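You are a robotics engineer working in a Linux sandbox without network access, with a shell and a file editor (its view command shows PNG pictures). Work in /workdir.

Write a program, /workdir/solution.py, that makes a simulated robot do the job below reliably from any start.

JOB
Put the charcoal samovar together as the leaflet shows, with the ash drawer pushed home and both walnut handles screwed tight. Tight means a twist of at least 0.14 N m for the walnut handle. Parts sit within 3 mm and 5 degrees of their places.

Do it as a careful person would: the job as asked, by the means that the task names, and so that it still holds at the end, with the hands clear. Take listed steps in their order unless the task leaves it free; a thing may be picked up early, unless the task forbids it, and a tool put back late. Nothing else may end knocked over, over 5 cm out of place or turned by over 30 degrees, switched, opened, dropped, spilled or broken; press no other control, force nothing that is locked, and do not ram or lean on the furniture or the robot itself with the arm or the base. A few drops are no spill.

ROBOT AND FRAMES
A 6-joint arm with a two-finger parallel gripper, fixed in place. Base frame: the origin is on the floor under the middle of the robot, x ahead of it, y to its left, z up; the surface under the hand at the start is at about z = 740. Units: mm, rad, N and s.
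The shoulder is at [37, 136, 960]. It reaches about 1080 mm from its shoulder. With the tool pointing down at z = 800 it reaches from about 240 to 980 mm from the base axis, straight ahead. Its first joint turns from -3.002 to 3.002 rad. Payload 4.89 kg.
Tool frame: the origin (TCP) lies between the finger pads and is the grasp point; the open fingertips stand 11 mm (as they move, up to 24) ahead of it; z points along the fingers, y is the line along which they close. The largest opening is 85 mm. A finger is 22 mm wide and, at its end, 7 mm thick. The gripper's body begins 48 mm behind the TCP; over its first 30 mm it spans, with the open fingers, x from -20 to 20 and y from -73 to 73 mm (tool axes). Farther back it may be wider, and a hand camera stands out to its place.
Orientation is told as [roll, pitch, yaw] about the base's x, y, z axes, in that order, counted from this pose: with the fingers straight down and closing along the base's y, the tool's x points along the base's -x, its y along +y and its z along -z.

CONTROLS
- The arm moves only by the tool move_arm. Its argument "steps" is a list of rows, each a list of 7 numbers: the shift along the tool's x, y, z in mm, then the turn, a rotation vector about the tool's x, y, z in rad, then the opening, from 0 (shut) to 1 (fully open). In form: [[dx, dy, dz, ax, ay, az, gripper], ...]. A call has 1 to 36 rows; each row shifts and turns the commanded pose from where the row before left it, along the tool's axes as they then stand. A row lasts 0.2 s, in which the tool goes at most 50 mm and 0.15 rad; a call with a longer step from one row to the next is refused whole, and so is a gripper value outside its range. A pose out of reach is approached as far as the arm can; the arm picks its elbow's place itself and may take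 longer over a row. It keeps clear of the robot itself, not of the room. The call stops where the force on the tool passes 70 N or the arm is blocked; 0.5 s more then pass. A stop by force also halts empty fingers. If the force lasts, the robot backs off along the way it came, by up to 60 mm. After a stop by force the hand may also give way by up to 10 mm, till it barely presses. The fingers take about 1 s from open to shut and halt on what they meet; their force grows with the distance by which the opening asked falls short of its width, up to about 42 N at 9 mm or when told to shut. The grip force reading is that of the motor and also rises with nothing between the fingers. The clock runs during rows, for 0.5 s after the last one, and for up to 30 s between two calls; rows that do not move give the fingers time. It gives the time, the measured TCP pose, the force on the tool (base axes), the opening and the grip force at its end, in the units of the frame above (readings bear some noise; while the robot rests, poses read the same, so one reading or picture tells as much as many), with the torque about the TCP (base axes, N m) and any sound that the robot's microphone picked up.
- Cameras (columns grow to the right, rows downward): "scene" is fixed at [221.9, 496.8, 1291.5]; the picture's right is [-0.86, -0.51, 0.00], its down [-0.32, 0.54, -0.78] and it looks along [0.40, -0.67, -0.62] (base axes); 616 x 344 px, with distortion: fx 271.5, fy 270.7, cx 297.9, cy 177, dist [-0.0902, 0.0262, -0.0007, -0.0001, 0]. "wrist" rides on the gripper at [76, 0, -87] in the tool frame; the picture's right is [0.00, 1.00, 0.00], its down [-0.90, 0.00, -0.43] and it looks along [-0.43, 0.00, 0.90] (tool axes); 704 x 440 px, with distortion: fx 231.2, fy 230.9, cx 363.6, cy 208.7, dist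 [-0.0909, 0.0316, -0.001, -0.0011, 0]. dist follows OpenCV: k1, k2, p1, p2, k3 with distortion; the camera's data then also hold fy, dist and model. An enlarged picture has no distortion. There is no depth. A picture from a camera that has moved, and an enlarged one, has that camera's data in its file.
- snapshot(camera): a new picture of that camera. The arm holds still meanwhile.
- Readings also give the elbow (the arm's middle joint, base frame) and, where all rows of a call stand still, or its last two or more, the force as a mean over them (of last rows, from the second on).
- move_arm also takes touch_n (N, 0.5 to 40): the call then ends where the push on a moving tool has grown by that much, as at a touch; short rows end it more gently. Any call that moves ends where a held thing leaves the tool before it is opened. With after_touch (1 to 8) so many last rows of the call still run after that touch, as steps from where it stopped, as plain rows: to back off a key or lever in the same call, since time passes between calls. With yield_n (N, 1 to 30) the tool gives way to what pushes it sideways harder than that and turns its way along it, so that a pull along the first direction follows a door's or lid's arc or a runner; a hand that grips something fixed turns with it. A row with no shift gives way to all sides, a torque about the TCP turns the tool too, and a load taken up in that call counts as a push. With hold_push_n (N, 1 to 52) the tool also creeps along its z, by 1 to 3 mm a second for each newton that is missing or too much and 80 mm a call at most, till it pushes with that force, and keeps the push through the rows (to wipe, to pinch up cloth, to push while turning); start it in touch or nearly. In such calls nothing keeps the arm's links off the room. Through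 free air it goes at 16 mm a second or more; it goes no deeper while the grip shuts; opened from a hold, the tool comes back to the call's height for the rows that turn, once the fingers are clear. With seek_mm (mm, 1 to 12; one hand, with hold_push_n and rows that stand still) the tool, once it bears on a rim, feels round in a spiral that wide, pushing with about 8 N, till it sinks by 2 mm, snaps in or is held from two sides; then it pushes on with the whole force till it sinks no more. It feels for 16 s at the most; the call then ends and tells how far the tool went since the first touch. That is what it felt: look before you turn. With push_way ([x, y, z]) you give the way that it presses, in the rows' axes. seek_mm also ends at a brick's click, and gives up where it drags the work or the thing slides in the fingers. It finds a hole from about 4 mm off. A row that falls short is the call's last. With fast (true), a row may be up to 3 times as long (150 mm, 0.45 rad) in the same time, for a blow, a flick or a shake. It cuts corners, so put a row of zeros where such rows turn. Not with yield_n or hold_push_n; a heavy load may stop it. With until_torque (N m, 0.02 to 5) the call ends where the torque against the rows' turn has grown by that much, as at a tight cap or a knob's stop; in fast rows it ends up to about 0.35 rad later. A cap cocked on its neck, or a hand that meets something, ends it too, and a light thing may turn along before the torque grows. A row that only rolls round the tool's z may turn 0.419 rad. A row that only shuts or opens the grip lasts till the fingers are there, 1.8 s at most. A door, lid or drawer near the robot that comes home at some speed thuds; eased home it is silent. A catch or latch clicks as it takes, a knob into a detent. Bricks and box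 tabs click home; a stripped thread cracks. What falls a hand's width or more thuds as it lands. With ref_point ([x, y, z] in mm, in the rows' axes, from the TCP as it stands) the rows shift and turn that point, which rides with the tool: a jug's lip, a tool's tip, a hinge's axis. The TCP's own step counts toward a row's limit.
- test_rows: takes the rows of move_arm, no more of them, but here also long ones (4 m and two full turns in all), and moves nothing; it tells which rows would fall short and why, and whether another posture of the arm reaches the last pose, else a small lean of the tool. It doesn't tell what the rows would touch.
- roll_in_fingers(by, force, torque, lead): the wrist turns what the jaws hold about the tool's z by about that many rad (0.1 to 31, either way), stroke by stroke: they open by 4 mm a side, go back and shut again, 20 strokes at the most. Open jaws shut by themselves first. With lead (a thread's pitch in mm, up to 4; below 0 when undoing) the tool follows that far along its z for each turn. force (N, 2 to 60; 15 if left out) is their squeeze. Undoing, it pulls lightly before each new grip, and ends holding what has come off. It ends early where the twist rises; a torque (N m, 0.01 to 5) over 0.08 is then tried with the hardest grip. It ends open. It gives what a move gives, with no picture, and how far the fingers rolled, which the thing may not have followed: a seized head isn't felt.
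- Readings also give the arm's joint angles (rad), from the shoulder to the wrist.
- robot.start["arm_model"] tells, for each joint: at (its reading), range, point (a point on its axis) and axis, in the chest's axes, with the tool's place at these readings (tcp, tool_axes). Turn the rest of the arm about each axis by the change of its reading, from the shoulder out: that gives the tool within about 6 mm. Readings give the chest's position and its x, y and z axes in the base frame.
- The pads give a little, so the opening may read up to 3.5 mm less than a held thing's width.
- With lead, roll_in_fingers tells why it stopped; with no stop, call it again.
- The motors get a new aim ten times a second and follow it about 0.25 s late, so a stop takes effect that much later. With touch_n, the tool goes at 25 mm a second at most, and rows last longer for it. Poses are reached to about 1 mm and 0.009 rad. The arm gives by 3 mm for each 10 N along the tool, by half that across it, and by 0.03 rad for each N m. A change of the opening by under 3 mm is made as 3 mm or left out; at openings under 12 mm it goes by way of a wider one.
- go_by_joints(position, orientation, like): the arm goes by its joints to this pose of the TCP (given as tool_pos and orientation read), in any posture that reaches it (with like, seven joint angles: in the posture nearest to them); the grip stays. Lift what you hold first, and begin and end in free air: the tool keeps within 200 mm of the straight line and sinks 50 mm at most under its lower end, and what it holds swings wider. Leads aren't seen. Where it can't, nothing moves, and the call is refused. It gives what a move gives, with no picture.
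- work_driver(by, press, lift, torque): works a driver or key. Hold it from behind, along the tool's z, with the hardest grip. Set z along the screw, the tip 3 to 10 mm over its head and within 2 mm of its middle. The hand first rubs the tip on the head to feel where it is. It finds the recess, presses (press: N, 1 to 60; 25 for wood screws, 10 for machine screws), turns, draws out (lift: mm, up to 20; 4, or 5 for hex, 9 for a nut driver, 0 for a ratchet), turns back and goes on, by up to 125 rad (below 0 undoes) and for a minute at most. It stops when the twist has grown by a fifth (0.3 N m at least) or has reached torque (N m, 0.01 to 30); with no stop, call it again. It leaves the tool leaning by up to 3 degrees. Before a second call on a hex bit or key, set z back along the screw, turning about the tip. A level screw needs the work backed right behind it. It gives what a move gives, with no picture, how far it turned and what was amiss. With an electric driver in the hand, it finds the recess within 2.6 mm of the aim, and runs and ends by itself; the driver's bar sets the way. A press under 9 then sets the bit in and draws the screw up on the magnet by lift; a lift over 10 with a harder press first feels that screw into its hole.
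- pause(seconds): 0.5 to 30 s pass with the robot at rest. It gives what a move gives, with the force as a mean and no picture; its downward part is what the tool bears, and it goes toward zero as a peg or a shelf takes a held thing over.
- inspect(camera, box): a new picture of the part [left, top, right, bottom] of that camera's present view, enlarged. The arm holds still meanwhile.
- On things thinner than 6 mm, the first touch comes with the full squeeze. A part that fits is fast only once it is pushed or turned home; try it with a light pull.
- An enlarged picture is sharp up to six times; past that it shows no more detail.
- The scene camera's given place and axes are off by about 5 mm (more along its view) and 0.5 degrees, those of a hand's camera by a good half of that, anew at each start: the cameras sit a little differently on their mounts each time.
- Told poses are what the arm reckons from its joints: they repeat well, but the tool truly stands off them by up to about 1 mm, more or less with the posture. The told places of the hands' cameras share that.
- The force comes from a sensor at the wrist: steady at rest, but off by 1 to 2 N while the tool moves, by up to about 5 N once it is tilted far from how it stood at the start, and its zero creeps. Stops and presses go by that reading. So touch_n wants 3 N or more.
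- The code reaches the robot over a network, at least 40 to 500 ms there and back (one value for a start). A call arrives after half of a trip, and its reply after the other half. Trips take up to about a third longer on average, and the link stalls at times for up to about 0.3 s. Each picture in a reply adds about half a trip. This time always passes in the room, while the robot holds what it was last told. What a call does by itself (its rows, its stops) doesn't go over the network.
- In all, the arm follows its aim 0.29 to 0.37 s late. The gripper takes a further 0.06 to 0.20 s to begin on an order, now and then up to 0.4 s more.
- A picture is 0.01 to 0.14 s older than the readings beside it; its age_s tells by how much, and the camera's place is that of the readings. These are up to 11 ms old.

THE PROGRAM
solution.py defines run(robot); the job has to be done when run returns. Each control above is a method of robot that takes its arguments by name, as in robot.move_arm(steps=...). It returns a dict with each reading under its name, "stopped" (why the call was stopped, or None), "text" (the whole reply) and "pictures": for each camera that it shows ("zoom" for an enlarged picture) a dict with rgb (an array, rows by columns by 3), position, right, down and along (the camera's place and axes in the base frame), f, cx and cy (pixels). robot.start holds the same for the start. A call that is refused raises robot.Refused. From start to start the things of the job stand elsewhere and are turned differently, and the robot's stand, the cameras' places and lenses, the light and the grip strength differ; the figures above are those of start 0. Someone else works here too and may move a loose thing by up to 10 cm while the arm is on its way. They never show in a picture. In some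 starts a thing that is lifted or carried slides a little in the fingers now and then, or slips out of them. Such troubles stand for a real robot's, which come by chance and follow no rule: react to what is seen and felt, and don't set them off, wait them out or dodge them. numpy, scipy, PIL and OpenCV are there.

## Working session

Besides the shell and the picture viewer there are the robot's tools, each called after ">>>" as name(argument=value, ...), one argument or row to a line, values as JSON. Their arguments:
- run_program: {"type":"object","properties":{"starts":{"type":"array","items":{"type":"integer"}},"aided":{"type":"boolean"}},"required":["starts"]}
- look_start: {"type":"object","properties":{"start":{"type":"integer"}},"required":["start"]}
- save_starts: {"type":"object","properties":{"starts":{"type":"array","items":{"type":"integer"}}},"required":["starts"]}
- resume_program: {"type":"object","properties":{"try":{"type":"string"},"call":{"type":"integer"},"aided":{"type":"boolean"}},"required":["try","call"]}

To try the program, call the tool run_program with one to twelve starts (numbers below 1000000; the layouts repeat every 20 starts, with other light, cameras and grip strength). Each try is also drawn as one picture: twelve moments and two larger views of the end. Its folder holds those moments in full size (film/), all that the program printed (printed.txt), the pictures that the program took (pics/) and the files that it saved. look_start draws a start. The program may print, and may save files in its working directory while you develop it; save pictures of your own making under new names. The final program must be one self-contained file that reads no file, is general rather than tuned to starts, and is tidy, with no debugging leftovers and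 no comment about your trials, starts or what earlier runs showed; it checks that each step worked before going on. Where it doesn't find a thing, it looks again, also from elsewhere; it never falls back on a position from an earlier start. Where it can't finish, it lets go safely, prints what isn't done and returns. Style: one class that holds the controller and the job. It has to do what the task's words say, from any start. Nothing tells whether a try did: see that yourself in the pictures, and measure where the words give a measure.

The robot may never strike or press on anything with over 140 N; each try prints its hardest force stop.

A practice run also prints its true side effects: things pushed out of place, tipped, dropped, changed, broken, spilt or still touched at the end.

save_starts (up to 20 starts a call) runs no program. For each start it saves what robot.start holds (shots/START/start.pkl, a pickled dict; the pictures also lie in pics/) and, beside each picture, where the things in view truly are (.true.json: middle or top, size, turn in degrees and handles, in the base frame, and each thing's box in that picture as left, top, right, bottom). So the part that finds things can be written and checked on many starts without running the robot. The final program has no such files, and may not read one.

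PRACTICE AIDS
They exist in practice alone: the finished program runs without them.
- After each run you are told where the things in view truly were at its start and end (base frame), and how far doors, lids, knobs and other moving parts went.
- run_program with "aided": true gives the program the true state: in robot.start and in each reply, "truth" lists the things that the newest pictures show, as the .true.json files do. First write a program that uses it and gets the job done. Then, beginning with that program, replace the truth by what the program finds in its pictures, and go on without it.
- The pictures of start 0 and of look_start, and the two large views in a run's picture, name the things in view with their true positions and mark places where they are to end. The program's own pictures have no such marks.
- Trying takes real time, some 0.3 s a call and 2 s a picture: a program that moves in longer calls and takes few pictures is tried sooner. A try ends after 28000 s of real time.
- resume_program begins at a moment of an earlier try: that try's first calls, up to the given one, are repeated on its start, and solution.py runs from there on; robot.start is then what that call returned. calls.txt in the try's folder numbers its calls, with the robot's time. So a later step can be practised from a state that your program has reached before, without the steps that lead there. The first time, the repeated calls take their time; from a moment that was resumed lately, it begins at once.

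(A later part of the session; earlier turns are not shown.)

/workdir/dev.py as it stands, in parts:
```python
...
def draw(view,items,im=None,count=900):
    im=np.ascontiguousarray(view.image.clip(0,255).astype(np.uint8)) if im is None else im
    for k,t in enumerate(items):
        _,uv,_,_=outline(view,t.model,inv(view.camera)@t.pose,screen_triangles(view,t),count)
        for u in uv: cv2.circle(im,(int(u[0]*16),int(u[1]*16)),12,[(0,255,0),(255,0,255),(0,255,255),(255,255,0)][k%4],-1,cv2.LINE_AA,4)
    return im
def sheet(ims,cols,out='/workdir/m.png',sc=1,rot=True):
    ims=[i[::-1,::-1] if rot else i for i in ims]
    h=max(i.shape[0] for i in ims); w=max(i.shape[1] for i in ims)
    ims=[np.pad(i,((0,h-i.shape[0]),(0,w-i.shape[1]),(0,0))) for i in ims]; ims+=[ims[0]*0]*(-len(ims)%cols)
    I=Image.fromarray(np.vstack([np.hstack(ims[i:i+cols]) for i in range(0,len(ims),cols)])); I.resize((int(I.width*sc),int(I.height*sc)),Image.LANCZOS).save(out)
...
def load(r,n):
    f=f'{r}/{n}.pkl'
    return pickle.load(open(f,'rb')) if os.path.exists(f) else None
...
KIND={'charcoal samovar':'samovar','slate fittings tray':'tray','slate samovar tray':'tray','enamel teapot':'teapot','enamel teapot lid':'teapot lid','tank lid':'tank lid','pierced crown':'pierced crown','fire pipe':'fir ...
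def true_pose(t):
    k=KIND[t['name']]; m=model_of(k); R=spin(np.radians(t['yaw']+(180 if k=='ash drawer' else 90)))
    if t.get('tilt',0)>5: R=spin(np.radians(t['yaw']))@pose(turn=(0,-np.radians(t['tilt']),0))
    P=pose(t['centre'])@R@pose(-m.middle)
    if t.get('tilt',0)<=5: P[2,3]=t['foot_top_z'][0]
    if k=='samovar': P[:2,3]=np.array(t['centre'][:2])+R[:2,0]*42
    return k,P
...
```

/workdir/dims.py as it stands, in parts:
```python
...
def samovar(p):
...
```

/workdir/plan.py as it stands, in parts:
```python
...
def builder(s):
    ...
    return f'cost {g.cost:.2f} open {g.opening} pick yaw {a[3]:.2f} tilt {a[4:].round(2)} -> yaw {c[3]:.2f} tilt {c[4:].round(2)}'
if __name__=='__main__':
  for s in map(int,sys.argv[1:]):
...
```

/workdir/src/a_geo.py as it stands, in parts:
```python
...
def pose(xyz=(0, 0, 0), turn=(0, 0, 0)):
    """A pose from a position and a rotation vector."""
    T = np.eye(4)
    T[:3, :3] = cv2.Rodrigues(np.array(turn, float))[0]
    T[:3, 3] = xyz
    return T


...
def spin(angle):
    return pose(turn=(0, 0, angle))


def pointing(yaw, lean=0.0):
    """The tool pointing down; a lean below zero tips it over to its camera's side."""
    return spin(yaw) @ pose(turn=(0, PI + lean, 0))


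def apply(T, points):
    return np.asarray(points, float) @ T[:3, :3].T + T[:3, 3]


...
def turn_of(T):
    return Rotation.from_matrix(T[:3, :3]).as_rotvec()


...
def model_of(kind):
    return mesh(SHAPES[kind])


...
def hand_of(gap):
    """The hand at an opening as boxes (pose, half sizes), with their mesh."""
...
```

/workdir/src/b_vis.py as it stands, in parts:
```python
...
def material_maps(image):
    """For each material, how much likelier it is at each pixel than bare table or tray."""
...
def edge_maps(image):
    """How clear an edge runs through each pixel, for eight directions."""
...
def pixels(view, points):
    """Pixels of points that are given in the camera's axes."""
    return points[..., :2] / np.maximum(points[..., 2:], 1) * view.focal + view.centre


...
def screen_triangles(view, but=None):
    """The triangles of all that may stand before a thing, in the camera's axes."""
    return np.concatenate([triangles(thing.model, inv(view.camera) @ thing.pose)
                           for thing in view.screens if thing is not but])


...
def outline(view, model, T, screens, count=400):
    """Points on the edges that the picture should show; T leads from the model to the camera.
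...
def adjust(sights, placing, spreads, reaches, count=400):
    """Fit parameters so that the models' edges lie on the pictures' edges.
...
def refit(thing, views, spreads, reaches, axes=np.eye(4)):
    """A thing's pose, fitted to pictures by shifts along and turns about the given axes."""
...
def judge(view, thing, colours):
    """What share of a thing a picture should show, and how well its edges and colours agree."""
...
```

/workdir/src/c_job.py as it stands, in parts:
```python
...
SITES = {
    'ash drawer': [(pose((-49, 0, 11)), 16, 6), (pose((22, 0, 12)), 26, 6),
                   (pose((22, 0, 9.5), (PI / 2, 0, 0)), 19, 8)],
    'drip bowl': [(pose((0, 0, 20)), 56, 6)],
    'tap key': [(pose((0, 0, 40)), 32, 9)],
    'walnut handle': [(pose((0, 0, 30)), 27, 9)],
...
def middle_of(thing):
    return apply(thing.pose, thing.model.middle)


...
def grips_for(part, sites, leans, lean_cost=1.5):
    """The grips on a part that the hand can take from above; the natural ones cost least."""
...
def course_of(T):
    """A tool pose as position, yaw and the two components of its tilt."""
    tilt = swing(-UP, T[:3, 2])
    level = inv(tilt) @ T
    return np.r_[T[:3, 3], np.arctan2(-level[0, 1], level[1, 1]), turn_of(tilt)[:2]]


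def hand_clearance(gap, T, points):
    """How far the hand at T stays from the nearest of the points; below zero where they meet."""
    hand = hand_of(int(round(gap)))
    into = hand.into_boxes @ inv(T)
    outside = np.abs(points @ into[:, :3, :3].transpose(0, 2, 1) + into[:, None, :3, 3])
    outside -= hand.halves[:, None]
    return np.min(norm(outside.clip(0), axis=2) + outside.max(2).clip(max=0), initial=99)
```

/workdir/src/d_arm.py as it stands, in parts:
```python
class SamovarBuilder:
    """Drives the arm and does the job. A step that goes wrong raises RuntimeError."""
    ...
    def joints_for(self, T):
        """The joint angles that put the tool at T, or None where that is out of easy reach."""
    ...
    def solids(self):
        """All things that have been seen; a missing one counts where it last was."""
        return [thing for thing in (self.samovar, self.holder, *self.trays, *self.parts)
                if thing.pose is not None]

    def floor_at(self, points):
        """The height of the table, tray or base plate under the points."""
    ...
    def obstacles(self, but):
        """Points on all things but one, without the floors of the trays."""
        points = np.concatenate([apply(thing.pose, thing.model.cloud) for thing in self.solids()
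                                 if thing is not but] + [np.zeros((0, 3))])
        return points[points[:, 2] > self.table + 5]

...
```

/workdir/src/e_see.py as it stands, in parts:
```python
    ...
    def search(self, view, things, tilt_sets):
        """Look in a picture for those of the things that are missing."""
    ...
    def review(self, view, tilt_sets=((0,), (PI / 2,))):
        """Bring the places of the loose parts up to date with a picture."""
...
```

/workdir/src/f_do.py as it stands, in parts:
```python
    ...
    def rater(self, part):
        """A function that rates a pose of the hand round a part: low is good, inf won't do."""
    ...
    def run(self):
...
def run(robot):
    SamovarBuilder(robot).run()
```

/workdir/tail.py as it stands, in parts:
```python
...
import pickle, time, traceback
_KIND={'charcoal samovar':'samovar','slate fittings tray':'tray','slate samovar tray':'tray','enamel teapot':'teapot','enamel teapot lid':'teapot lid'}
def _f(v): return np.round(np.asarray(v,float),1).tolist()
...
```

View /workdir/m.png

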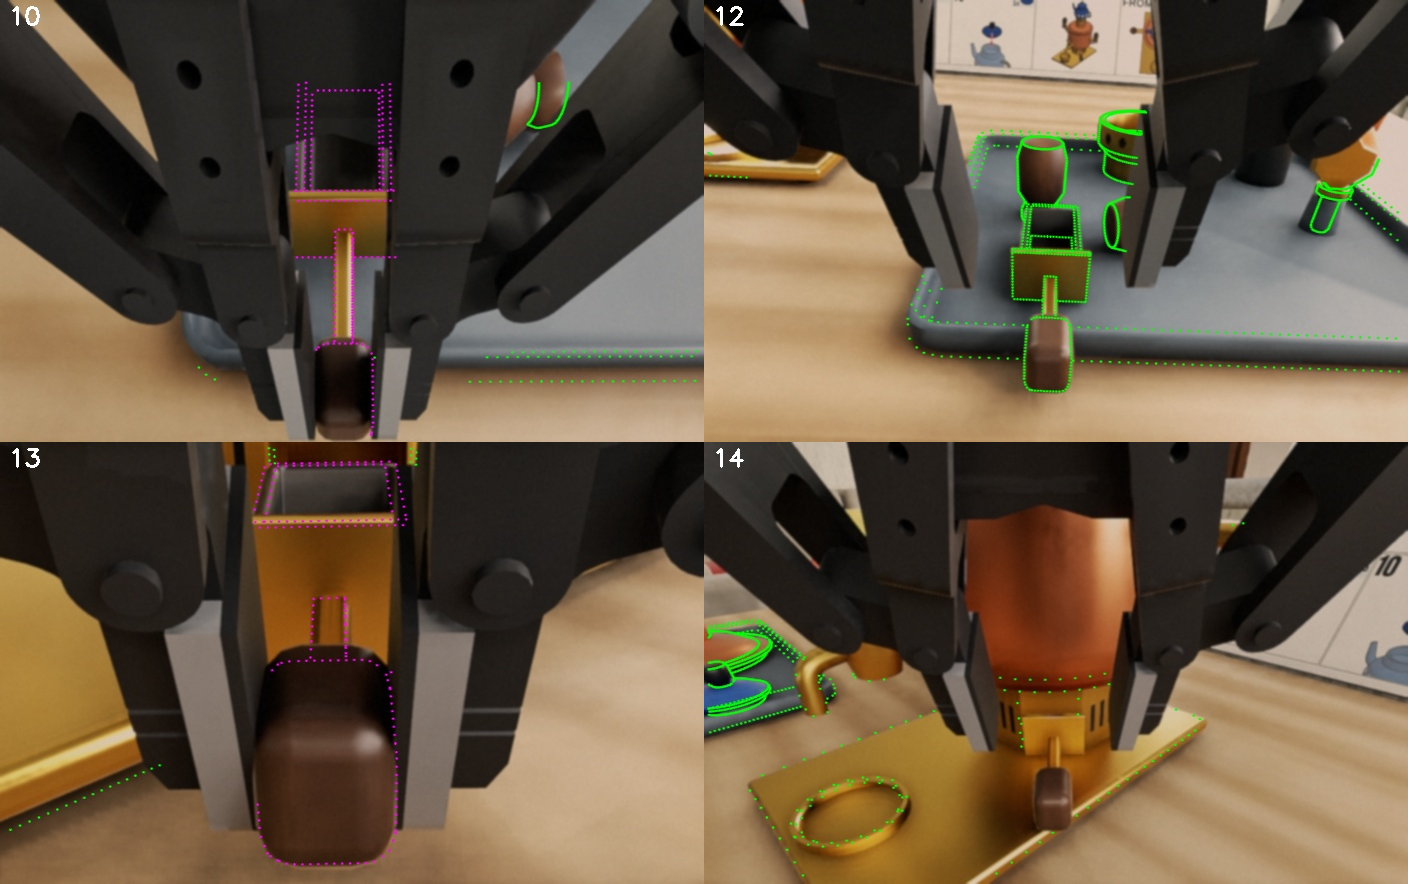

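```bash
cd /workdir; cat > rp.py <<'E'
exec(open('/workdir/plan.py').read().split("if __name__")[0])
def replay(run,n):
    d=pickle.load(open(f'/workdir/runs/{run}/v{n:03d}.pkl','rb'))
    st=pickle.load(open(f"/workdir/shots/{int(run.split('start')[1])%20}/start.pkl",'rb'))
    b=SamovarBuilder(SimpleNamespace(start=st,Refused=KeyError)); b.table=d['table']
    for k,state,P in d['things']:
        t=next(t for t in [b.samovar,b.holder,*b.trays,*b.parts] if t.kind==k and t.pose is None); t.pose=P; t.state=state
        if state=='held': b.held=t; b.in_hand=inv(d['tool'])@P; b.grip=SimpleNamespace(**d['grip'])
    T=d['tool']; b.reading=dict(st,tool_pos=T[:3,3],orientation=Rotation.from_matrix((T@inv(pointing(0)))[:3,:3]).as_euler('xyz'),finger_gap=d['gap']); b.aim=T
    im=d['image'].astype(np.float32)
    hand=SimpleNamespace(kind='hand',state='',model=hand_of(int(round(d['gap']))).in_view,pose=T)
    v=SimpleNamespace(image=im,camera=d['camera'],focal=d['focal'],centre=d['centre'],size=np.array(im.shape[1::-1]),edges=edge_maps(im),colours=material_maps(im),screens=[hand]+[t for t in b.solids() if t.state!='missing' and t.kind!='tray'])
    return b,v,d
E
cat > q.py <<'E'
exec(open('/workdir/rp.py').read())
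b,v,d=replay('013_start3',14)
print(d['truth'][:3]); print(b.samovar.pose.round(3))
tr=[true_pose(t) for t in d['truth'] if t['name'] in KIND]
im1=draw(v,[b.samovar,b.parts[0]])
P=b.samovar.pose
b.samovar.pose=refit(b.samovar, [v], (3, 3, 0.2, 0.001, 0.001, 0.02), (5, 2, 1.2, 1, 1)); print(b.samovar.pose[:3,3]-P[:3,3])
im2=draw(v,[b.samovar,b.parts[0]])
sheet([im1,im2],1,sc=1.6)
b,v,d=replay('013_start1',8)
step=b.steps[0]; part=b.parts[0]; b.review(v)
gs=sorted(grips_for(part,SITES[part.kind][:1],step.leans),key=lambda g:g.cost); print(len(gs))
rate=b.rater(part); seat=b.samovar.pose@step.seat; offs=step.way_in@seat[:3,:3].T
others=b.obstacles(part)
for g in gs[:8]:
    T=seat@g.tool; Q=part.pose@g.tool
    c=apply(Q,hand_of(g.width).whole.corners)
    print(round(g.cost,2),rate(g,Q),rate(g,T),rate(g,T,offs),hand_clearance(g.opening,T,others),hand_clearance(g.opening,Q,others),np.min(c[:,2]-b.floor_at(c)),hand_clearance(g.opening,g.tool,part.model.cloud),hand_clearance(g.width+5,g.tool,part.model.cloud))
E
python q.py
```

```text
[{'name': 'ash drawer', 'centre': [764.0, -150.0, 764.0], 'size': [124.0, 33.0, 24.0], 'yaw': -135.0, 'tilt': 0, 'foot_top_z': [752.0, 776.0]}, {'name': 'drip bowl', 'centre': [521.0, 270.0, 758.0], 'size': [56.0, 53.0, 28.0], 'yaw': -93.0, 'tilt': 0, 'foot_top_z': [744.0, 772.0]}, {'name': 'fire pipe', 'centre': [680.0, -485.0, 811.0], 'size': [36.0, 36.0, 135.0], 'yaw': -90.0, 'tilt': 0, 'foot_top_z': [744.0, 879.0]}]
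[[ 1.00000e+00 -3.00000e-03  0.00000e+00  7.93358e+02]
 [ 3.00000e-03  1.00000e+00 -0.00000e+00 -1.19094e+02]
 [-0.00000e+00  0.00000e+00  1.00000e+00  7.39155e+02]
 [ 0.00000e+00  0.00000e+00  0.00000e+00  1.00000e+00]]
[-0.37008823  3.41842736  0.13226853]
24
0.47 inf 1.9217370711043704 1.9217370711043704 3.208834243769132 -1.0079886506523934 0.667418716000725 11.0 2.4999999999999982
0.47 inf inf inf -13.297467274745799 -0.2329343423764385 0.6665832925680206 10.999999999999998 2.5
0.56 inf 1.9217370711043704 1.9217370711043704 2.558643174905366 -1.7046685493233582 0.667418716000725 6.5 2.4999999999999982
0.56 inf inf inf -13.297467274745799 -1.9721443041031534 0.6665832925680206 6.499999999999998 2.5
0.7 inf inf inf -4.865388217350983 -0.2771099760802329 1.9021987456541183 11.0 2.499999999999999
0.71 inf inf inf -16.95417131502404 0.3024817918678764 1.9011828007567146 10.999999999999998 2.5
0.71 inf inf inf 2.6601224059285187 -1.828246106273582 -0.3128708171823291 11.0 2.5
0.71 inf inf inf -13.125570254286231 -1.4024917048749899 -0.3135051482529434 10.999999999999998 2.5
```

View /workdir/m.png

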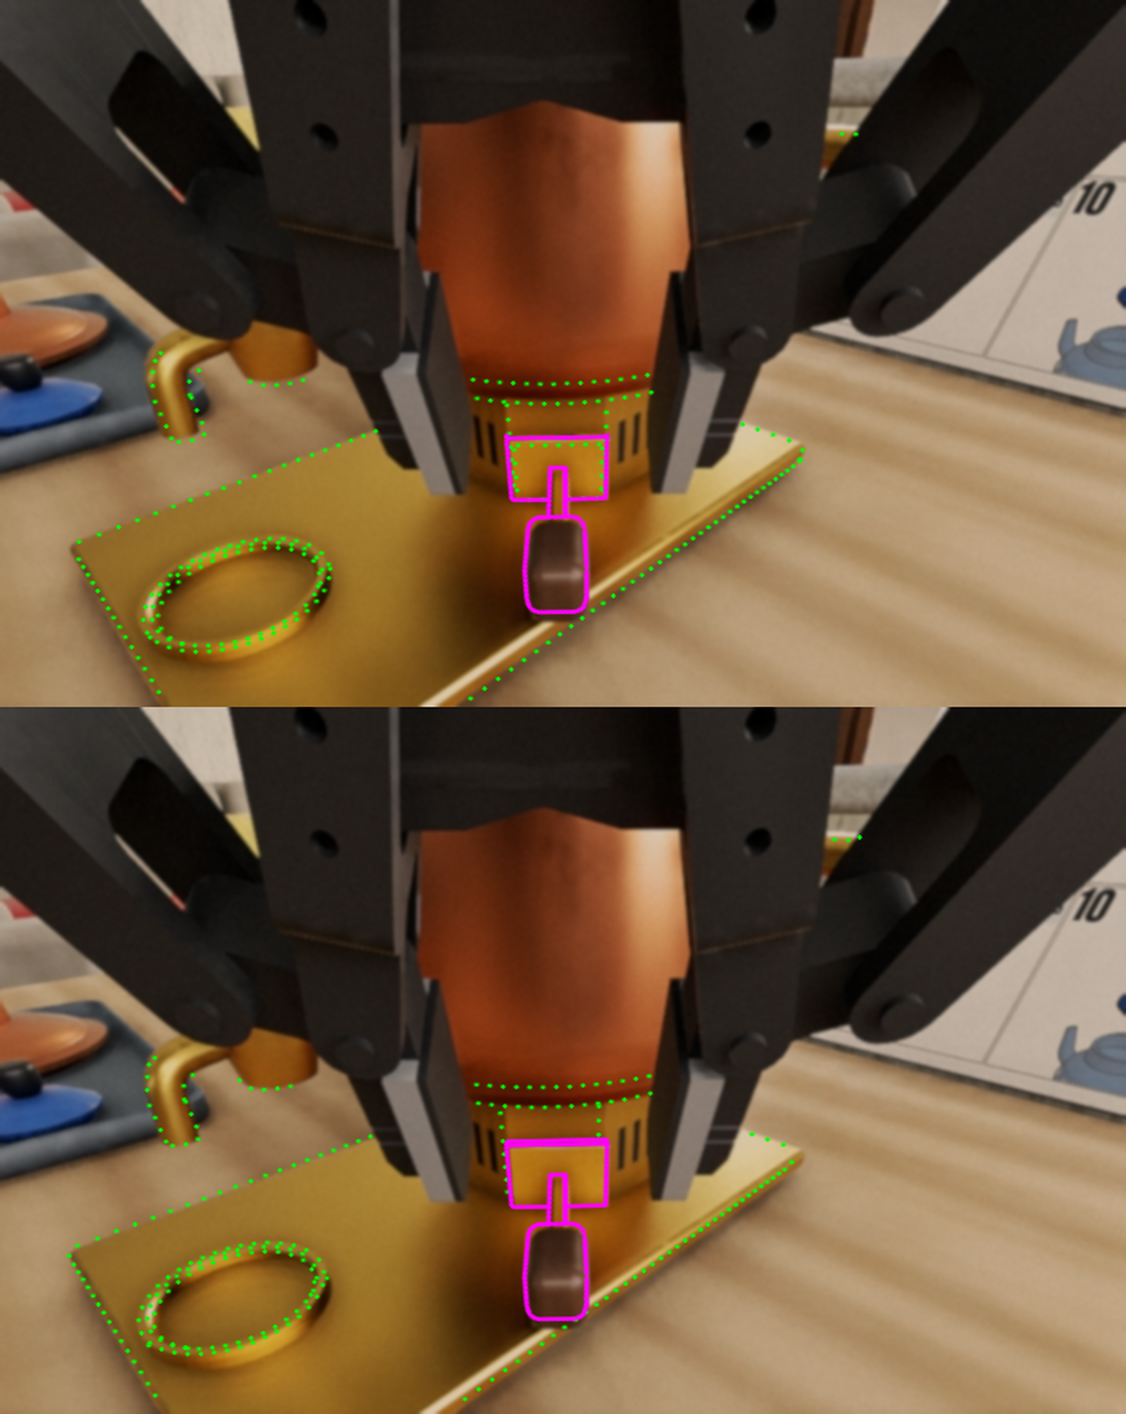

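```bash
cd /workdir; cat > q.py <<'E'
exec(open('/workdir/rp.py').read())
run=sys.argv[1]
import re
log=open(f'runs/{run}/printed.txt').read()
m=re.search(r'CALIB True (\[.*?\]) (\[.*?\]) \[(.*?)\]',log); H0=pose(eval(m[2]),[float(x) for x in m[3].split()])
N=len(glob.glob(f'runs/{run}/v*.pkl')); V=[]
for n in range(2,min(N,48)+1):
    b,v,d=replay(run,n)
    if n>5: v.camera=v.camera@inv(H0)
    tr=[t for t in d['truth'] if t['name']=='charcoal samovar']
    if n==2: A=true_pose(tr[0])[1]
    j=judge(v,b.samovar,v.colours)
    if j.shown>0.3: V.append((n,v,screen_triangles(v,b.samovar),j.shown,d['tool']))
    v.edges=v.edges.astype(np.float16); v.colours=None
print(run,len(V),'A',A[:3,3],'H0',H0[:3,3],turn_of(H0))
def placing(x):
    H=H0@pose(x[:3],x[3:6]); P=A@pose(x[6:9],(0,0,x[9]))
    return [inv(v[1].camera@H@pose(j[:3],j[3:]))@P for v,j in zip(V,x[10:].reshape(-1,6))]
x=adjust([(v[1],model_of('samovar'),v[2]) for v in V],placing,[3]*3+[.006]*3+[.5,.5,.2,.005]+([.5]*3+[.001]*3)*len(V),[2.4,2,1.5,1,1,1],count=600)
print('dH',x[:3].round(2),x[3:6].round(4),'dP',x[6:10].round(3))
for v,j in zip(V,x[10:].reshape(-1,6)): print(v[0],round(v[3],2),v[4][:3,3].round(),course_of(v[4])[3:].round(2),j[:3].round(2),(j[3:]*1000).round(1))
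E
(python q.py 013_start2 > p1.txt 2>&1 & python q.py 013_start3 > p2.txt 2>&1; python q.py 013_start12 >> p2.txt 2>&1; wait); cat p1.txt p2.txt
```

```text
Traceback (most recent call last):
  File "/workdir/q.py", line 11, in <module>
    if n==2: A=true_pose(tr[0])[1]
                         ~~^^^
IndexError: list index out of range
013_start3 15 A [ 793. -120.  740.] H0 [-1.5  1.2  2. ] [-0.0007 -0.0027  0.0002]
dH [-0.72 -0.95  0.7 ] [-0.0039  0.0009  0.0045] dP [ 0.368  0.332 -0.021  0.001]
2 1.0 [742. -95. 994.] [-1.2  -0.28 -0.11] [ 0.17  0.27 -0.12] [-0.2  0.1 -0.4]
3 1.0 [ 663. -118. 1005.] [-0.   -0.   -0.55] [-0.18  0.19  0.35] [-0.3  0.1  0.2]
4 1.0 [ 742. -141.  994.] [ 1.2   0.28 -0.11] [0.25 0.16 0.14] [0.6 0.5 0.1]
5 0.99 [ 769. -119. 1062.] [-0. -0.  0.] [ 0.02 -0.16  0.34] [-0.3  0.2  0.2]
6 0.38 [ 608.  182. 1006.] [ 0. -0.  0.] [-0.03 -0.11 -0.09] [ 0.2 -0.2  0.1]
7 0.47 [ 618. -406. 1006.] [-0.  0.  0.] [-0.11  0.08 -0.07] [-0.2 -0.1  0.1]
14 0.61 [ 714. -202.  822.] [ 0.78  0.34 -0.32] [-0.11 -0.07 -0.13] [-0.1  0.3  0.1]
15 0.69 [ 794. -151.  942.] [-0.01  0.    0.  ] [-0.1  -0.23  0.05] [-0.  -0.1 -0.1]
16 1.0 [ 784. -151. 1002.] [-0.01  0.    0.  ] [ 0.09 -0.11  0.19] [-0.4  0.2  0.2]
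18 0.71 [ 751. -187.  951.] [ 1.19  0.32 -0.13] [ 0.19  0.15 -0.38] [ 1.2 -0.6  0.3]
19 0.97 [ 751. -115.  952.] [-1.21 -0.33 -0.12] [-0.06 -0.1  -0.15] [-0.5 -0.5 -0.8]
20 0.91 [ 797. -261.  998.] [-0.01  0.    0.  ] [ 0.23 -0.2   0.08] [-0.9 -0.5 -0.6]
22 0.99 [798.  -1. 998.] [-0.01  0.    0.  ] [-0.21  0.13 -0.  ] [0.6 0.5 0.8]
23 0.4 [ 607. -259.  998.] [-0.01  0.    0.  ] [-0.09 -0.06 -0.19] [ 0.2  0.1 -0. ]
24 0.39 [608.   1. 998.] [-0.01  0.    0.  ] [-0.09  0.03  0.01] [ 0.  -0.   0.1]
013_start12 13 A [ 693. -120.  740.] H0 [-0.3  1.1  1.2] [0.0061 0.0033 0.002 ]
dH [-0.23 -0.06 -0.18] [ 0.0001 -0.0005  0.0038] dP [-0.007  0.561  0.104  0.001]
2 0.87 [ 531. -301. 1147.] [0. 0. 0.] [-0.05  0.38  0.  ] [-0.5 -0.1  0.2]
3 1.0 [ 644. -100.  994.] [-1.2  -0.28 -0.11] [0.18 0.36 0.04] [-0.9 -0.3 -1.2]
4 1.0 [ 565. -122. 1005.] [-0.    0.   -0.55] [0.06 0.   0.42] [-0.6  0.1  0.1]
5 1.0 [ 643. -144.  994.] [ 1.2   0.28 -0.11] [ 0.19 -0.09  0.06] [-0.1  0.1  0.6]
6 0.99 [ 671. -122. 1063.] [ 0.  0. -0.] [ 0.44 -0.16  0.82] [1.7 0.7 0.7]
7 0.4 [ 494.  168. 1006.] [ 0.  0. -0.] [-0.01  0.18 -0.07] [-0.3 -0.1 -0.2]
8 0.45 [ 504. -401. 1007.] [0. 0. 0.] [-0.08 -0.05 -0.1 ] [ 0.1 -0.  -0.1]
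16 0.63 [ 612. -204.  825.] [ 0.78  0.34 -0.31] [-0.14 -0.28  0.03] [-0.1  0.   0.3]
20 0.48 [ 532. -120.  824.] [ 0.   -0.   -0.62] [ 0.09 -0.63 -1.22] [-0.4 -0.2 -0.2]
24 0.43 [ 587. -121.  912.] [ 0.01  0.03 -0.17] [-0.26 -0.04  0.22] [ 0.3 -0.1 -0.1]
36 0.47 [692. -12. 953.] [ 0.2   0.01 -0.01] [-0.3   0.17 -0.03] [0.8 0.3 0.1]
43 0.54 [607.   2. 999.] [ 0.  0. -0.] [-0.09  0.05 -0.27] [0.4 0.1 0.5]
48 0.49 [ 607. -258.  999.] [ 0.  0. -0.] [-0.02  0.12  0.12] [-0.4 -0.6 -0.6]
```

```bash
cd /workdir; grep -vE "^   #[0-9]+ t" runs/013_start2/printed.txt | cut -c1-260 | sed -n 14,150p | grep -v "cpu"
```

```text
   #18 picture 8 f=472
CALIB True [842.0, -69.1, 738.0] [-1.6, 3.4, 1.5] [ 0.     -0.0005  0.0051]
   #21 picture 9 f=380
   #23 picture 10 f=381
   #26 picture 11 f=481
PICK ash drawer [569.0, -357.1, 742.0] tilt 0.00 cost 0.85 open 48 [ 1.57 -0.   -0.  ] -> [-0.  0.  0.]
   #29 picture 12 f=383
   #35 picture 13 f=409
      in hand shift [-0.3, 0.2, 0.6] turn [ 0.001 -0.012 -0.001]
   #41 picture 14 f=482
PICK ash drawer [556.3, -285.6, 742.0] tilt 0.00 cost 0.38 open 38 [ 0.    0.   -0.47] -> [ 0.79  0.33 -0.33]
   #44 picture 15 f=511
   #51 picture 16 f=1047
      in hand shift [0.7, 0.9, -2.5] turn [ 0.011  0.035 -0.006]
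      samovar True [0.0, 0.0, 0.0] 0.0
   #53 picture 17 f=1094
      in hand shift [0.3, -0.0, 0.2] turn [-0.003  0.005 -0.001]
      samovar True [0.0, 0.0, 0.0] 0.0
      push_home True off seat [1.4, 1.6, 0.5]
   #62 picture 18 f=382
      samovar True [-0.3, 0.4, 0.1] -0.0031
SEATED True ash drawer off [-0.5, -1.6, -0.2] [-0.    -0.006  0.   ]
   #64 picture 19 f=485
PICK drip bowl [563.2, 305.3, 742.1] tilt 0.00 cost 1.09 open 78 [2.36 0.44 0.45] -> [-0.   -0.   -0.63]
   #67 picture 20 f=697
   #74 picture 21 f=561
      in hand shift [0.1, 0.4, -0.5] turn [ 0.    -0.006 -0.003]
      samovar True [1.5, -0.1, 0.2] 0.0029
   #76 picture 22 f=538
      in hand shift [0.2, -0.0, 0.1] turn [-0.001  0.    -0.001]
      samovar True [-0.2, 0.1, -0.2] 0.0005
      push_home True off seat [1.4, -0.1, -0.4]
   #82 picture 23 f=440
      samovar True [0.4, -0.0, -0.3] 0.001
SEATED True drip bowl off [0.4, 0.0, -0.2] [ 0.006  0.004 -0.   ]
   #84 picture 24 f=483
PICK tap key [649.4, -444.0, 742.0] tilt 0.00 cost 0.01 open 54 [ 0.    0.   -0.16] -> [ 0.    0.   -0.15]
   #87 picture 25 f=784
   #93 picture 26 f=491
      in hand shift [-0.4, 0.2, 0.5] turn [ 0.015  0.016 -0.001]
      samovar True [-0.7, -0.3, -0.2] -0.0007
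      push_home True off seat [0.2, 0.2, -1.1]
   #99 picture 27 f=463
      samovar True [-0.9, -0.1, -0.0] -0.0025
SEATED True tap key off [-0.1, 0.0, -0.2] [-0.002  0.003 -0.012]
   #101 picture 28 f=483
PICK walnut handle [649.0, -279.1, 742.0] tilt 0.00 cost 0.00 open 49 [0.01 0.   0.  ] -> [ 0.78 -0.    0.  ]
   #104 picture 29 f=791
   #110 picture 30 f=661
      in hand shift [-0.5, 0.5, 0.2] turn [-0.     0.001  0.   ]
      samovar True [-0.1, 0.3, -0.0] 0.0026
      push_home True off seat [0.1, -0.2, 6.2]
   #118 picture 31 f=534
      samovar True [0.4, -0.1, 0.0] -0.0017
SEATED True walnut handle off [-0.1, 0.5, 0.1] [ 0.007 -0.    -0.   ]
   #121 picture 32 f=483
PICK walnut handle [612.6, -362.2, 755.6] tilt 1.59 cost 3.35 open 49 [-1.49  0.8   0.05] -> [-0.    0.   -0.79]
   #124 picture 33 f=770
   #130 picture 34 f=1111
      in hand shift [1.3, 0.5, -0.6] turn [-0.004 -0.024  0.004]
   #136 picture 35 f=480
PICK walnut handle [659.9, -283.3, 742.0] tilt 0.00 cost 0.00 open 49 [ 0.  0. -0.] -> [0.79 0.   0.  ]
   #139 picture 36 f=787
   #145 picture 37 f=648
      in hand shift [-0.3, 0.6, 0.1] turn [0.001 0.003 0.   ]
      samovar True [0.0, 0.0, 0.0] -0.0
      push_home True off seat [-0.3, 0.5, 5.6]
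   #154 picture 38 f=528
      samovar True [-0.1, 0.0, -0.0] -0.0004
SEATED True walnut handle off [-0.2, 0.1, 0.2] [ 0.002 -0.001 -0.   ]
   #156 picture 39 f=485
PICK fire pipe [729.4, -434.2, 742.0] tilt 0.00 cost 0.00 open 58 [ 0.01 -0.    0.  ] -> [-0.  0.  0.]
   #159 picture 40 f=482
   #165 picture 41 f=476
      in hand shift [-0.4, -0.1, 0.7] turn [0.004 0.002 0.   ]
      samovar True [-0.2, -0.2, 0.2] 0.0014
      push_home True off seat [-0.1, 0.9, -0.4]
   #171 picture 42 f=371
      samovar True [0.1, 0.1, 0.3] -0.0005
SEATED True fire pipe off [-0.7, 1.1, -0.1] [-0.003  0.006  0.   ]
   #174 picture 43 f=480
PICK tank lid [692.3, 268.4, 742.2] tilt 0.00 cost 0.00 open 74 [ 0.01 -0.    0.  ] -> [ 0.  0. -0.]
   #177 picture 44 f=375
   #183 picture 45 f=455
      in hand shift [-0.1, 0.1, -0.1] turn [ 0.003 -0.    -0.002]
      samovar True [0.0, 0.0, 0.0] -0.0
      push_home True off seat [0.2, -0.1, 0.3]
   #189 picture 46 f=248
      samovar True [-0.3, -0.1, 0.0] 0.0014
SEATED True tank lid off [0.1, 0.7, 0.0] [-0.002  0.001 -0.   ]
   #192 picture 47 f=485
PICK pierced crown [726.9, -283.8, 742.0] tilt 0.00 cost 0.01 open 82 [-0.03  0.    0.  ] -> [0. 0. 0.]
   #195 picture 48 f=653
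   #201 picture 49 f=473
      in hand shift [0.0, 0.3, -0.5] turn [ 0.001  0.006 -0.001]
```

```bash
cd /workdir; cat > q.py <<'E'
exec(open('/workdir/rp.py').read())
b=builder(3); S=b.samovar; mid=middle_of(S); ray=np.array([-0.17,0,0.985])
def tool(dist,yaw,lean,side=0,fwd=0):
    T=pose(mid)@pointing(yaw,lean)@pose(-dist*ray-b.mount[:3,3])
    return pose(spin(yaw)[:3,:3]@(fwd,side,0))@T
def info(T,f):
    C=T@b.mount; c=apply(inv(C),mid); 
    size=np.array([704,440]); 
    v=SimpleNamespace(camera=C,focal=f,centre=size/2-c[:2]/c[2]*f*0.7,size=size,screens=[SimpleNamespace(model=hand_of(85).in_view,pose=T)])
    pts,uv,nrm,sp=outline(v,S.model,inv(C)@S.pose,screen_triangles(v),700)
    def res(x):
        M=inv(C@pose(x[:3],x[3:6])@pose(x[10:13],x[13:]))@S.pose@pose(x[6:9],(0,0,x[9]))
        return np.sum((pixels(v,apply(M,pts))-uv)*nrm,1)*np.sqrt(0.6*min(sp/12,1))
    J=np.array([res(1e-4*e) for e in np.eye(16)]).T/1e-4
    A=J.T@J; A[10:,10:]+=np.diag(1/np.array([.3]*3+[.0006]*3)**2)
    return A[:10,:10]-A[:10,10:]@inv(A[10:,10:])@A[10:,:10]
def rep(name,views,zs=1.5):
    A=np.diag(1/np.array([3]*3+[.006]*3+[10,10,zs,.05])**2)+sum(info(tool(*v[:-1]),v[-1]) for v in views)
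    C=inv(A); s=np.sqrt(np.diag(C))
    p=inv(b.mount)[:3,3]; G=np.c_[np.eye(3),-np.cross(p,np.eye(3)).T*-1,np.zeros((3,4))]
    print(f'{name:22s} H',s[:3].round(2),(s[3:6]*1000).round(1),'P',s[6:9].round(2),round(s[9]*1000,1),'tcp',np.sqrt(np.diag(G@C@G.T)).round(2),[b.joints_for(tool(*v[:-1])) is not None for v in views].count(False),[int(tool(*v[:-1])[2,3]) for v in views])
base=[(270,-1.2,-.3,380),(300,0,-.55,417),(270,1.2,-.3,380),(340,0,0,474)]
rep('base',base); rep('base z.4',base,.4)
rep('base+over',base+[(500,0,0,366)])
rep('base+sides',base+[(300,0,0,250,0,400),(300,0,0,-250,0,400)])
rep('base+sides z.4',base+[(300,0,0,250,0,400),(300,0,0,-250,0,400)],.4)
alt=[(260,-1.3,-.3,380),(260,0,0,-220,0,380),(230,0,-.9,330),(260,0,0,220,0,380),(260,1.3,-.3,380)]
rep('alt',alt); rep('alt z.4',alt,.4); rep('alt+top',alt+[(440,0,0,600)])
alt=[(240,-1.4,-.6,350),(260,0,0,-220,0,380),(230,0,-.9,330),(260,0,0,220,0,380),(240,1.4,-.6,350),(440,0,0,600)]
rep('alt2',alt); rep('alt2 z.4',alt,.4)
alt=[(240,-1.4,-.6,350),(230,0,-.9,330),(240,1.4,-.6,350),(440,0,0,600)]
rep('alt3',alt); rep('alt3 z.4',alt,.4)
alt=[(250,-1.4,-.1,350),(260,0,0,-220,0,380),(220,0,-1.0,330),(260,0,0,220,0,380),(250,1.4,-.1,350),(440,0,0,600)]
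rep('alt4',alt); rep('alt4 z.4',alt,.4)
E
python q.py
```

```text
base                   H [0.44 0.56 0.59] [0.6 2.  2.2] P [0.23 0.26 0.76] 2.9 tcp [0.69 0.58 0.59] 0 [997, 1008, 997, 1065]
base z.4               H [0.44 0.34 0.33] [0.6 2.  2.2] P [0.23 0.26 0.36] 2.9 tcp [0.69 0.38 0.33] 0 [997, 1008, 997, 1065]
base+over              H [0.4  0.53 0.55] [0.6 1.7 2. ] P [0.22 0.26 0.71] 2.6 tcp [0.61 0.56 0.55] 0 [997, 1008, 997, 1065, 1223]
base+sides             H [0.26 0.46 0.51] [0.5 0.7 0.8] P [0.22 0.22 0.63] 1.0 tcp [0.31 0.47 0.51] 0 [997, 1008, 997, 1065, 1026, 1026]
base+sides z.4         H [0.26 0.31 0.31] [0.5 0.7 0.8] P [0.22 0.22 0.35] 1.0 tcp [0.31 0.33 0.31] 0 [997, 1008, 997, 1065, 1026, 1026]
alt                    H [0.24 0.35 0.36] [0.5 0.7 0.8] P [0.2  0.21 0.45] 1.0 tcp [0.29 0.37 0.36] 0 [988, 986, 932, 986, 988]
alt z.4                H [0.24 0.28 0.27] [0.5 0.7 0.8] P [0.2  0.21 0.31] 1.0 tcp [0.29 0.3  0.27] 0 [988, 986, 932, 986, 988]
alt+top                H [0.23 0.34 0.35] [0.4 0.6 0.8] P [0.2  0.21 0.43] 1.0 tcp [0.28 0.36 0.35] 0 [988, 986, 932, 986, 988, 1164]
alt2                   H [0.23 0.35 0.28] [0.4 0.7 0.7] P [0.19 0.2  0.4 ] 0.9 tcp [0.28 0.37 0.28] 0 [960, 986, 932, 986, 960, 1164]
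alt2 z.4               H [0.23 0.29 0.23] [0.4 0.7 0.7] P [0.19 0.2  0.29] 0.9 tcp [0.28 0.3  0.23] 0 [960, 986, 932, 986, 960, 1164]
alt3                   H [0.35 0.51 0.33] [0.6 1.4 1.1] P [0.2  0.22 0.55] 1.7 tcp [0.52 0.54 0.33] 0 [960, 932, 960, 1164]
alt3 z.4               H [0.35 0.35 0.25] [0.6 1.4 1.1] P [0.2  0.22 0.33] 1.7 tcp [0.52 0.38 0.25] 0 [960, 932, 960, 1164]
alt4                   H [0.22 0.29 0.33] [0.5 0.6 0.8] P [0.18 0.2  0.39] 0.9 tcp [0.26 0.31 0.33] 0 [979, 986, 919, 986, 979, 1164]
alt4 z.4               H [0.22 0.25 0.27] [0.5 0.6 0.8] P [0.18 0.2  0.28] 0.9 tcp [0.26 0.27 0.27] 0 [979, 986, 919, 986, 979, 1164]
```

```bash
cd /workdir; grep -vE "^   #[0-9]+ t" runs/013_start12/printed.txt | cut -c1-200 | grep -v "cpu" | grep -E "PICK|SEATED|Once|push_home|Looking|CALIB|hand" | head -75
```

```text
CALIB True [693.3, -119.0, 739.7] [-0.3, 1.1, 1.2] [0.0061 0.0033 0.002 ]
PICK ash drawer [410.3, -400.1, 743.7] tilt 0.00 cost 0.84 open 48 [ 1.55  0.   -0.  ] -> [-0.  0.  0.]
      in hand shift [-0.0, 0.5, -0.3] turn [-0.003  0.003 -0.005]
PICK ash drawer [396.7, -328.3, 743.7] tilt 0.00 cost 0.38 open 38 [ 0.    0.   -0.47] -> [ 0.79  0.33 -0.33]
      in hand shift [-1.1, 0.8, -1.4] turn [ 0.008 -0.012 -0.012]
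      in hand shift [0.2, 0.2, -0.0] turn [ 0.006  0.002 -0.004]
      push_home True off seat [2.8, 3.1, -0.8]
SEATED True ash drawer off [-0.5, -2.0, -0.1] [ 0.    -0.003 -0.005]
Looking for the drip bowl: the arm fell short.
PICK drip bowl [393.0, 250.9, 743.7] tilt 0.00 cost 1.08 open 78 [2.35 0.45 0.44] -> [ 0.    0.   -0.63]
      in hand shift [0.3, 0.5, -1.1] turn [ 0.001 -0.007 -0.001]
      push_home True off seat [0.4, -0.2, 0.1]
SEATED True drip bowl off [0.4, -0.3, -0.1] [0.007 0.001 0.   ]
PICK tap key [488.4, -488.6, 743.7] tilt 0.00 cost 0.01 open 54 [-0.03 -0.   -0.16] -> [ 0.   -0.   -0.16]
      in hand shift [-0.9, 0.4, 0.3] turn [0.024 0.014 0.002]
      push_home True off seat [-0.2, 0.3, -1.0]
SEATED True tap key off [-0.5, 0.1, -0.0] [-0.     0.001 -0.009]
PICK walnut handle [492.1, -323.8, 743.7] tilt 0.00 cost 0.01 open 49 [-0.03  0.   -0.  ] -> [-0.78 -0.   -0.  ]
      in hand shift [-0.1, 0.5, 0.1] turn [0.002 0.003 0.   ]
      in hand shift [-0.2, 0.2, 0.2] turn [-0.002 -0.001  0.   ]
      push_home True off seat [0.2, 0.0, 7.0]
SEATED True walnut handle off [-0.2, 0.4, 0.3] [0.001 0.008 0.   ]
PICK walnut handle [490.2, -398.9, 789.2] tilt 3.06 cost 2.09 open 49 [-0.26  0.14  0.53] -> [ 1.57  0.94 -0.  ]
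Once more: the walnut handle lies otherwise than it seemed.
PICK walnut handle [490.6, -399.3, 743.7] tilt 0.00 cost 0.00 open 49 [ 0.01 -0.   -0.  ] -> [-0.78  0.01  0.  ]
      in hand shift [0.4, 0.5, 0.4] turn [-0.006  0.002  0.001]
      push_home True off seat [-0.2, 0.4, 6.1]
SEATED True walnut handle off [-0.2, 0.0, -0.1] [-0.007  0.002 -0.   ]
Looking for the fire pipe: the arm fell short.
PICK fire pipe [604.5, -448.5, 749.0] tilt 0.36 cost 0.22 open 58 [ 0.73  0.24 -0.27] -> [ 0.  0. -0.]
Once more: the fire pipe lies otherwise than it seemed.
PICK fire pipe [568.7, -480.8, 743.7] tilt 0.00 cost 0.01 open 58 [-0.05  0.    0.  ] -> [ 0.  0. -0.]
      in hand shift [-0.5, 0.6, 0.8] turn [ 0.001  0.007 -0.001]
      push_home True off seat [-0.3, 1.2, -1.1]
SEATED True fire pipe off [-0.6, 0.8, -0.1] [-0.001 -0.005 -0.   ]
PICK tank lid [524.7, 224.3, 744.0] tilt 0.00 cost 0.02 open 74 [-0.05  0.   -0.  ] -> [ 0.01  0.   -0.  ]
      in hand shift [-0.4, 0.3, 0.5] turn [-0.001  0.001  0.   ]
      push_home True off seat [0.7, -0.2, -0.2]
SEATED True tank lid off [0.6, 1.2, -0.0] [-0.001  0.002  0.   ]
PICK pierced crown [570.0, -330.6, 743.6] tilt 0.00 cost 0.01 open 82 [ 0.04 -0.    0.  ] -> [ 0.  0. -0.]
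      in hand shift [0.7, 0.8, -0.3] turn [ 0.002  0.01  -0.001]
      push_home True off seat [0.3, -0.1, -0.4]
SEATED True pierced crown off [0.5, 0.9, -0.4] [-0.003  0.009  0.   ]
PICK teapot [417.3, 115.4, 743.7] tilt 0.00 cost 0.03 open 74 [ 0.08 -0.    0.  ] -> [ 0.  0. -0.]
      in hand shift [0.4, 0.6, 0.4] turn [ 0.004  0.003 -0.   ]
      push_home False off seat [0.5, -0.8, 6.2]
      in hand shift [-0.0, -0.1, -1.4] turn [-0.003  0.007 -0.001]
      push_home False off seat [0.9, -1.6, 6.1]
      in hand shift [0.2, 0.2, -1.8] turn [-0.003  0.013 -0.001]
      push_home False off seat [1.2, -0.4, 7.3]
Once more: the teapot does not go in.
PICK teapot [578.6, -315.6, 743.7] tilt 0.00 cost 0.00 open 74 [ 0. -0.  0.] -> [ 0.  0. -0.]
      in hand shift [-0.3, 0.8, -0.1] turn [ 0.005  0.002 -0.001]
      push_home False off seat [-0.7, 0.6, 6.6]
      in hand shift [0.3, -0.2, -0.8] turn [ 0.001  0.005 -0.003]
      push_home False off seat [1.3, 0.0, 6.4]
      in hand shift [0.1, -0.1, -1.2] turn [-0.002  0.006 -0.001]
      push_home False off seat [0.0, -0.3, 6.9]
Once more: the teapot does not go in.
PICK teapot [577.2, -313.7, 743.7] tilt 0.00 cost 0.00 open 74 [-0.01 -0.    0.  ] -> [ 0.  0. -0.]
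      in hand shift [-0.0, 0.4, -0.3] turn [ 0.01   0.001 -0.002]
      push_home False off seat [0.3, -0.6, 6.6]
      in hand shift [0.1, 0.2, -1.0] turn [-0.004  0.006 -0.003]
      push_home False off seat [-0.2, 0.5, 6.7]
      in hand shift [-0.2, 0.1, -0.9] turn [-0.005  0.005 -0.005]
      push_home False off seat [1.7, 0.4, 7.5]
Once more: the teapot does not go in.
PICK teapot [578.9, -315.2, 743.7] tilt 0.00 cost 0.00 open 74 [ 0. -0.  0.] -> [ 0.  0. -0.]
      in hand shift [-0.6, 0.7, -0.0] turn [ 0.002  0.002 -0.   ]
      push_home False off seat [-0.1, -0.3, 6.3]
      in hand shift [0.3, 0.1, -1.1] turn [-0.004  0.01  -0.005]
      push_home False off seat [0.1, -0.2, 6.1]
      in hand shift [-0.1, -0.0, -1.5] turn [-0.001  0.005 -0.006]
      push_home False off seat [0.1, -0.6, 7.2]
Once more: the teapot does not go in.
```

```bash
cd /workdir; grep -B4 -A7 "fell short" runs/013_start12/printed.txt | cut -c1-420; grep -B7 -A7 "tilt 3.06" runs/013_start12/printed.txt | cut -c1-520
```

```text
      samovar True [-0.1, 0.8, 0.2] -0.0012
SEATED True ash drawer off [-0.5, -2.0, -0.1] [ 0.    -0.003 -0.005]
      cpu 0.2 | amovar:l s0.59 e0.60 c0.97 d[-0.3, 1.6, 1.4] t0/0 | drawer:s s0.64 e0.69 c0.89 d[0.2, 0.1, 0.6] t0/0 | ot lid:l s0.67 e0.73 c0.52 d[0.6, 0.9, -0.3] t0/0
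   #56 t191 move_arm n22  [427.6, 253.2, 935.7] [-0.002, 0.0, -0.003] F[0.1, 0.2, -0.2] gap 85.0   
Looking for the drip bowl: the arm fell short.
   #57 t193 move_arm n6  [413.3, 250.3, 996.3] [-0.002, 0.0, -0.003] F[-0.1, 0.4, 0.2] gap 85.0   
   #58 picture 17 f=377
PICK drip bowl [393.0, 250.9, 743.7] tilt 0.00 cost 1.08 open 78 [2.35 0.45 0.44] -> [ 0.    0.   -0.63]
      cpu 16.0 | tray:l s0.52 e0.75 c0.76 d[-3.1, 1.4, 3.6] t0/0 | p bowl:l s1.00 e0.85 c0.91 d[-0.0, 0.9, -0.5] t0/0 | nk lid:l s0.97 e0.78 c0.61 d[-0.6, 1.1, -0.3] t0/0 | teapot:l s1.00 e0.67 c0.80 d[0.6, 0.7, -0.3] t0/0 | ot lid:l s0.72 e0.81 c0.78 d[0.8, 1.5, -0.3] t0/0
   #59 t216 move_arm n23  [420.0, 222.9, 920.3] [-0.003, -0.623, 2.349] F[-1.6, 0.2, 0.3] gap 78.1   
   #60 t221 move_arm n22 {'touch_n': 8} [420.3, 223.1, 816.7] [-0.002, -0.623, 2.349] F[-1.4, -0.1, 0.3] gap 78.1   
   #61 picture 18 f=698
--
   #176 picture 53 f=389
      cpu 0.2 | 
   #177 t902 move_arm n36  [438.5, -433.1, 996.5] [0.009, -0.017, -0.002] F[0.4, 0.1, 0.8] gap 85.3   
   #178 t904 move_arm n4  [411.9, -519.5, 996.2] [0.0, -0.002, -0.002] F[0.4, 0.9, 0.9] gap 85.3   
Looking for the fire pipe: the arm fell short.
   #179 t907 move_arm n11  [607.6, -520.6, 996.9] [0.0, 0.003, -0.001] F[-0.3, 0.7, 0.8] gap 85.3   
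   #180 picture 54 f=385
PICK fire pipe [604.5, -448.5, 749.0] tilt 0.36 cost 0.22 open 58 [ 0.73  0.24 -0.27] -> [ 0.  0. -0.]
      cpu 5.7 | holder:l s1.00 e0.66 c0.59  | tray:l s0.76 e0.73 c0.89 d[-2.1, 0.7, -1.5] t0/0 | e pipe:l s1.00 e0.72 c0.72 d[18.8, 16.5, 1.1] t21/0 |  crown:l s1.00 e0.82 c0.66 d[-0.8, 0.7, -0.3] t0/0
   #181 t917 move_arm n11  [555.8, -492.2, 932.2] [0.005, -0.36, 0.73] F[0.2, 0.1, 1.3] gap 58.3   
   #182 t919 move_arm n4 {'touch_n': 8} [556.1, -492.2, 921.3] [0.007, -0.358, 0.728] F[-0.4, 0.7, 1.1] gap 58.3   
   #183 picture 55 f=553
   #114 picture 30 f=666
      samovar True [-0.4, 0.3, 0.0] -0.0015
SEATED True walnut handle off [-0.2, 0.4, 0.3] [0.001 0.008 0.   ]
      cpu 0.2 | amovar:l s0.14 e0.81 c0.57 d[-0.2, 0.5, 1.0] t0/0 | handle:s s1.00 e0.77 c0.20 d[0.5, 0.5, -1.0] t1/0 |  crown:l s0.31 e0.67 c0.27 d[-0.2, 0.8, -0.4] t0/0
   #115 t509 move_arm n12  [520.7, -398.9, 946.3] [-0.002, -0.003, -0.002] F[-0.2, 1.2, 0.9] gap 85.3   
   #116 t511 move_arm n2 {'touch_n': 8} [520.8, -398.8, 945.3] [-0.003, -0.002, -0.002] F[-0.1, 0.6, 0.3] gap 85.3   
   #117 picture 31 f=482
PICK walnut handle [490.2, -398.9, 789.2] tilt 3.06 cost 2.09 open 49 [-0.26  0.14  0.53] -> [ 1.57  0.94 -0.  ]
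      cpu 327.3 | holder:l s1.00 e0.76 c0.51  | tray:l s0.81 e0.60 c0.88 d[-2.1, 0.7, -1.5] t0/0 | handle:l s1.00 e0.57 c0.42 d[1.9, -0.4, 1.2] t175/0 |  crown:l s0.96 e0.83 c0.75 d[-0.4, 0.6, -0.4] t0/0
   #118 t545 move_arm n9  [527.1, -408.7, 923.9] [-0.003, 0.546, -0.262] F[-0.3, 0.8, 1.5] gap 49.3   
   #119 t550 move_arm n22 {'touch_n': 8} [527.3, -408.2, 818.1] [-0.003, 0.546, -0.262] F[-0.1, 0.3, 1.4] gap 49.3   
   #120 picture 32 f=702
Once more: the walnut handle lies otherwise than it seemed.
      cpu 1.1 | holder:l s0.50 e0.66 c0.71  | handle:l s1.00 e0.56 c0.34 d[1.0, 0.4, -0.3] t0/0
   #121 t555 move_arm n11  [521.4, -398.7, 944.9] [0.0, -0.002, 0.002] F[-0.2, 0.3, 0.8] gap 85.3   
```

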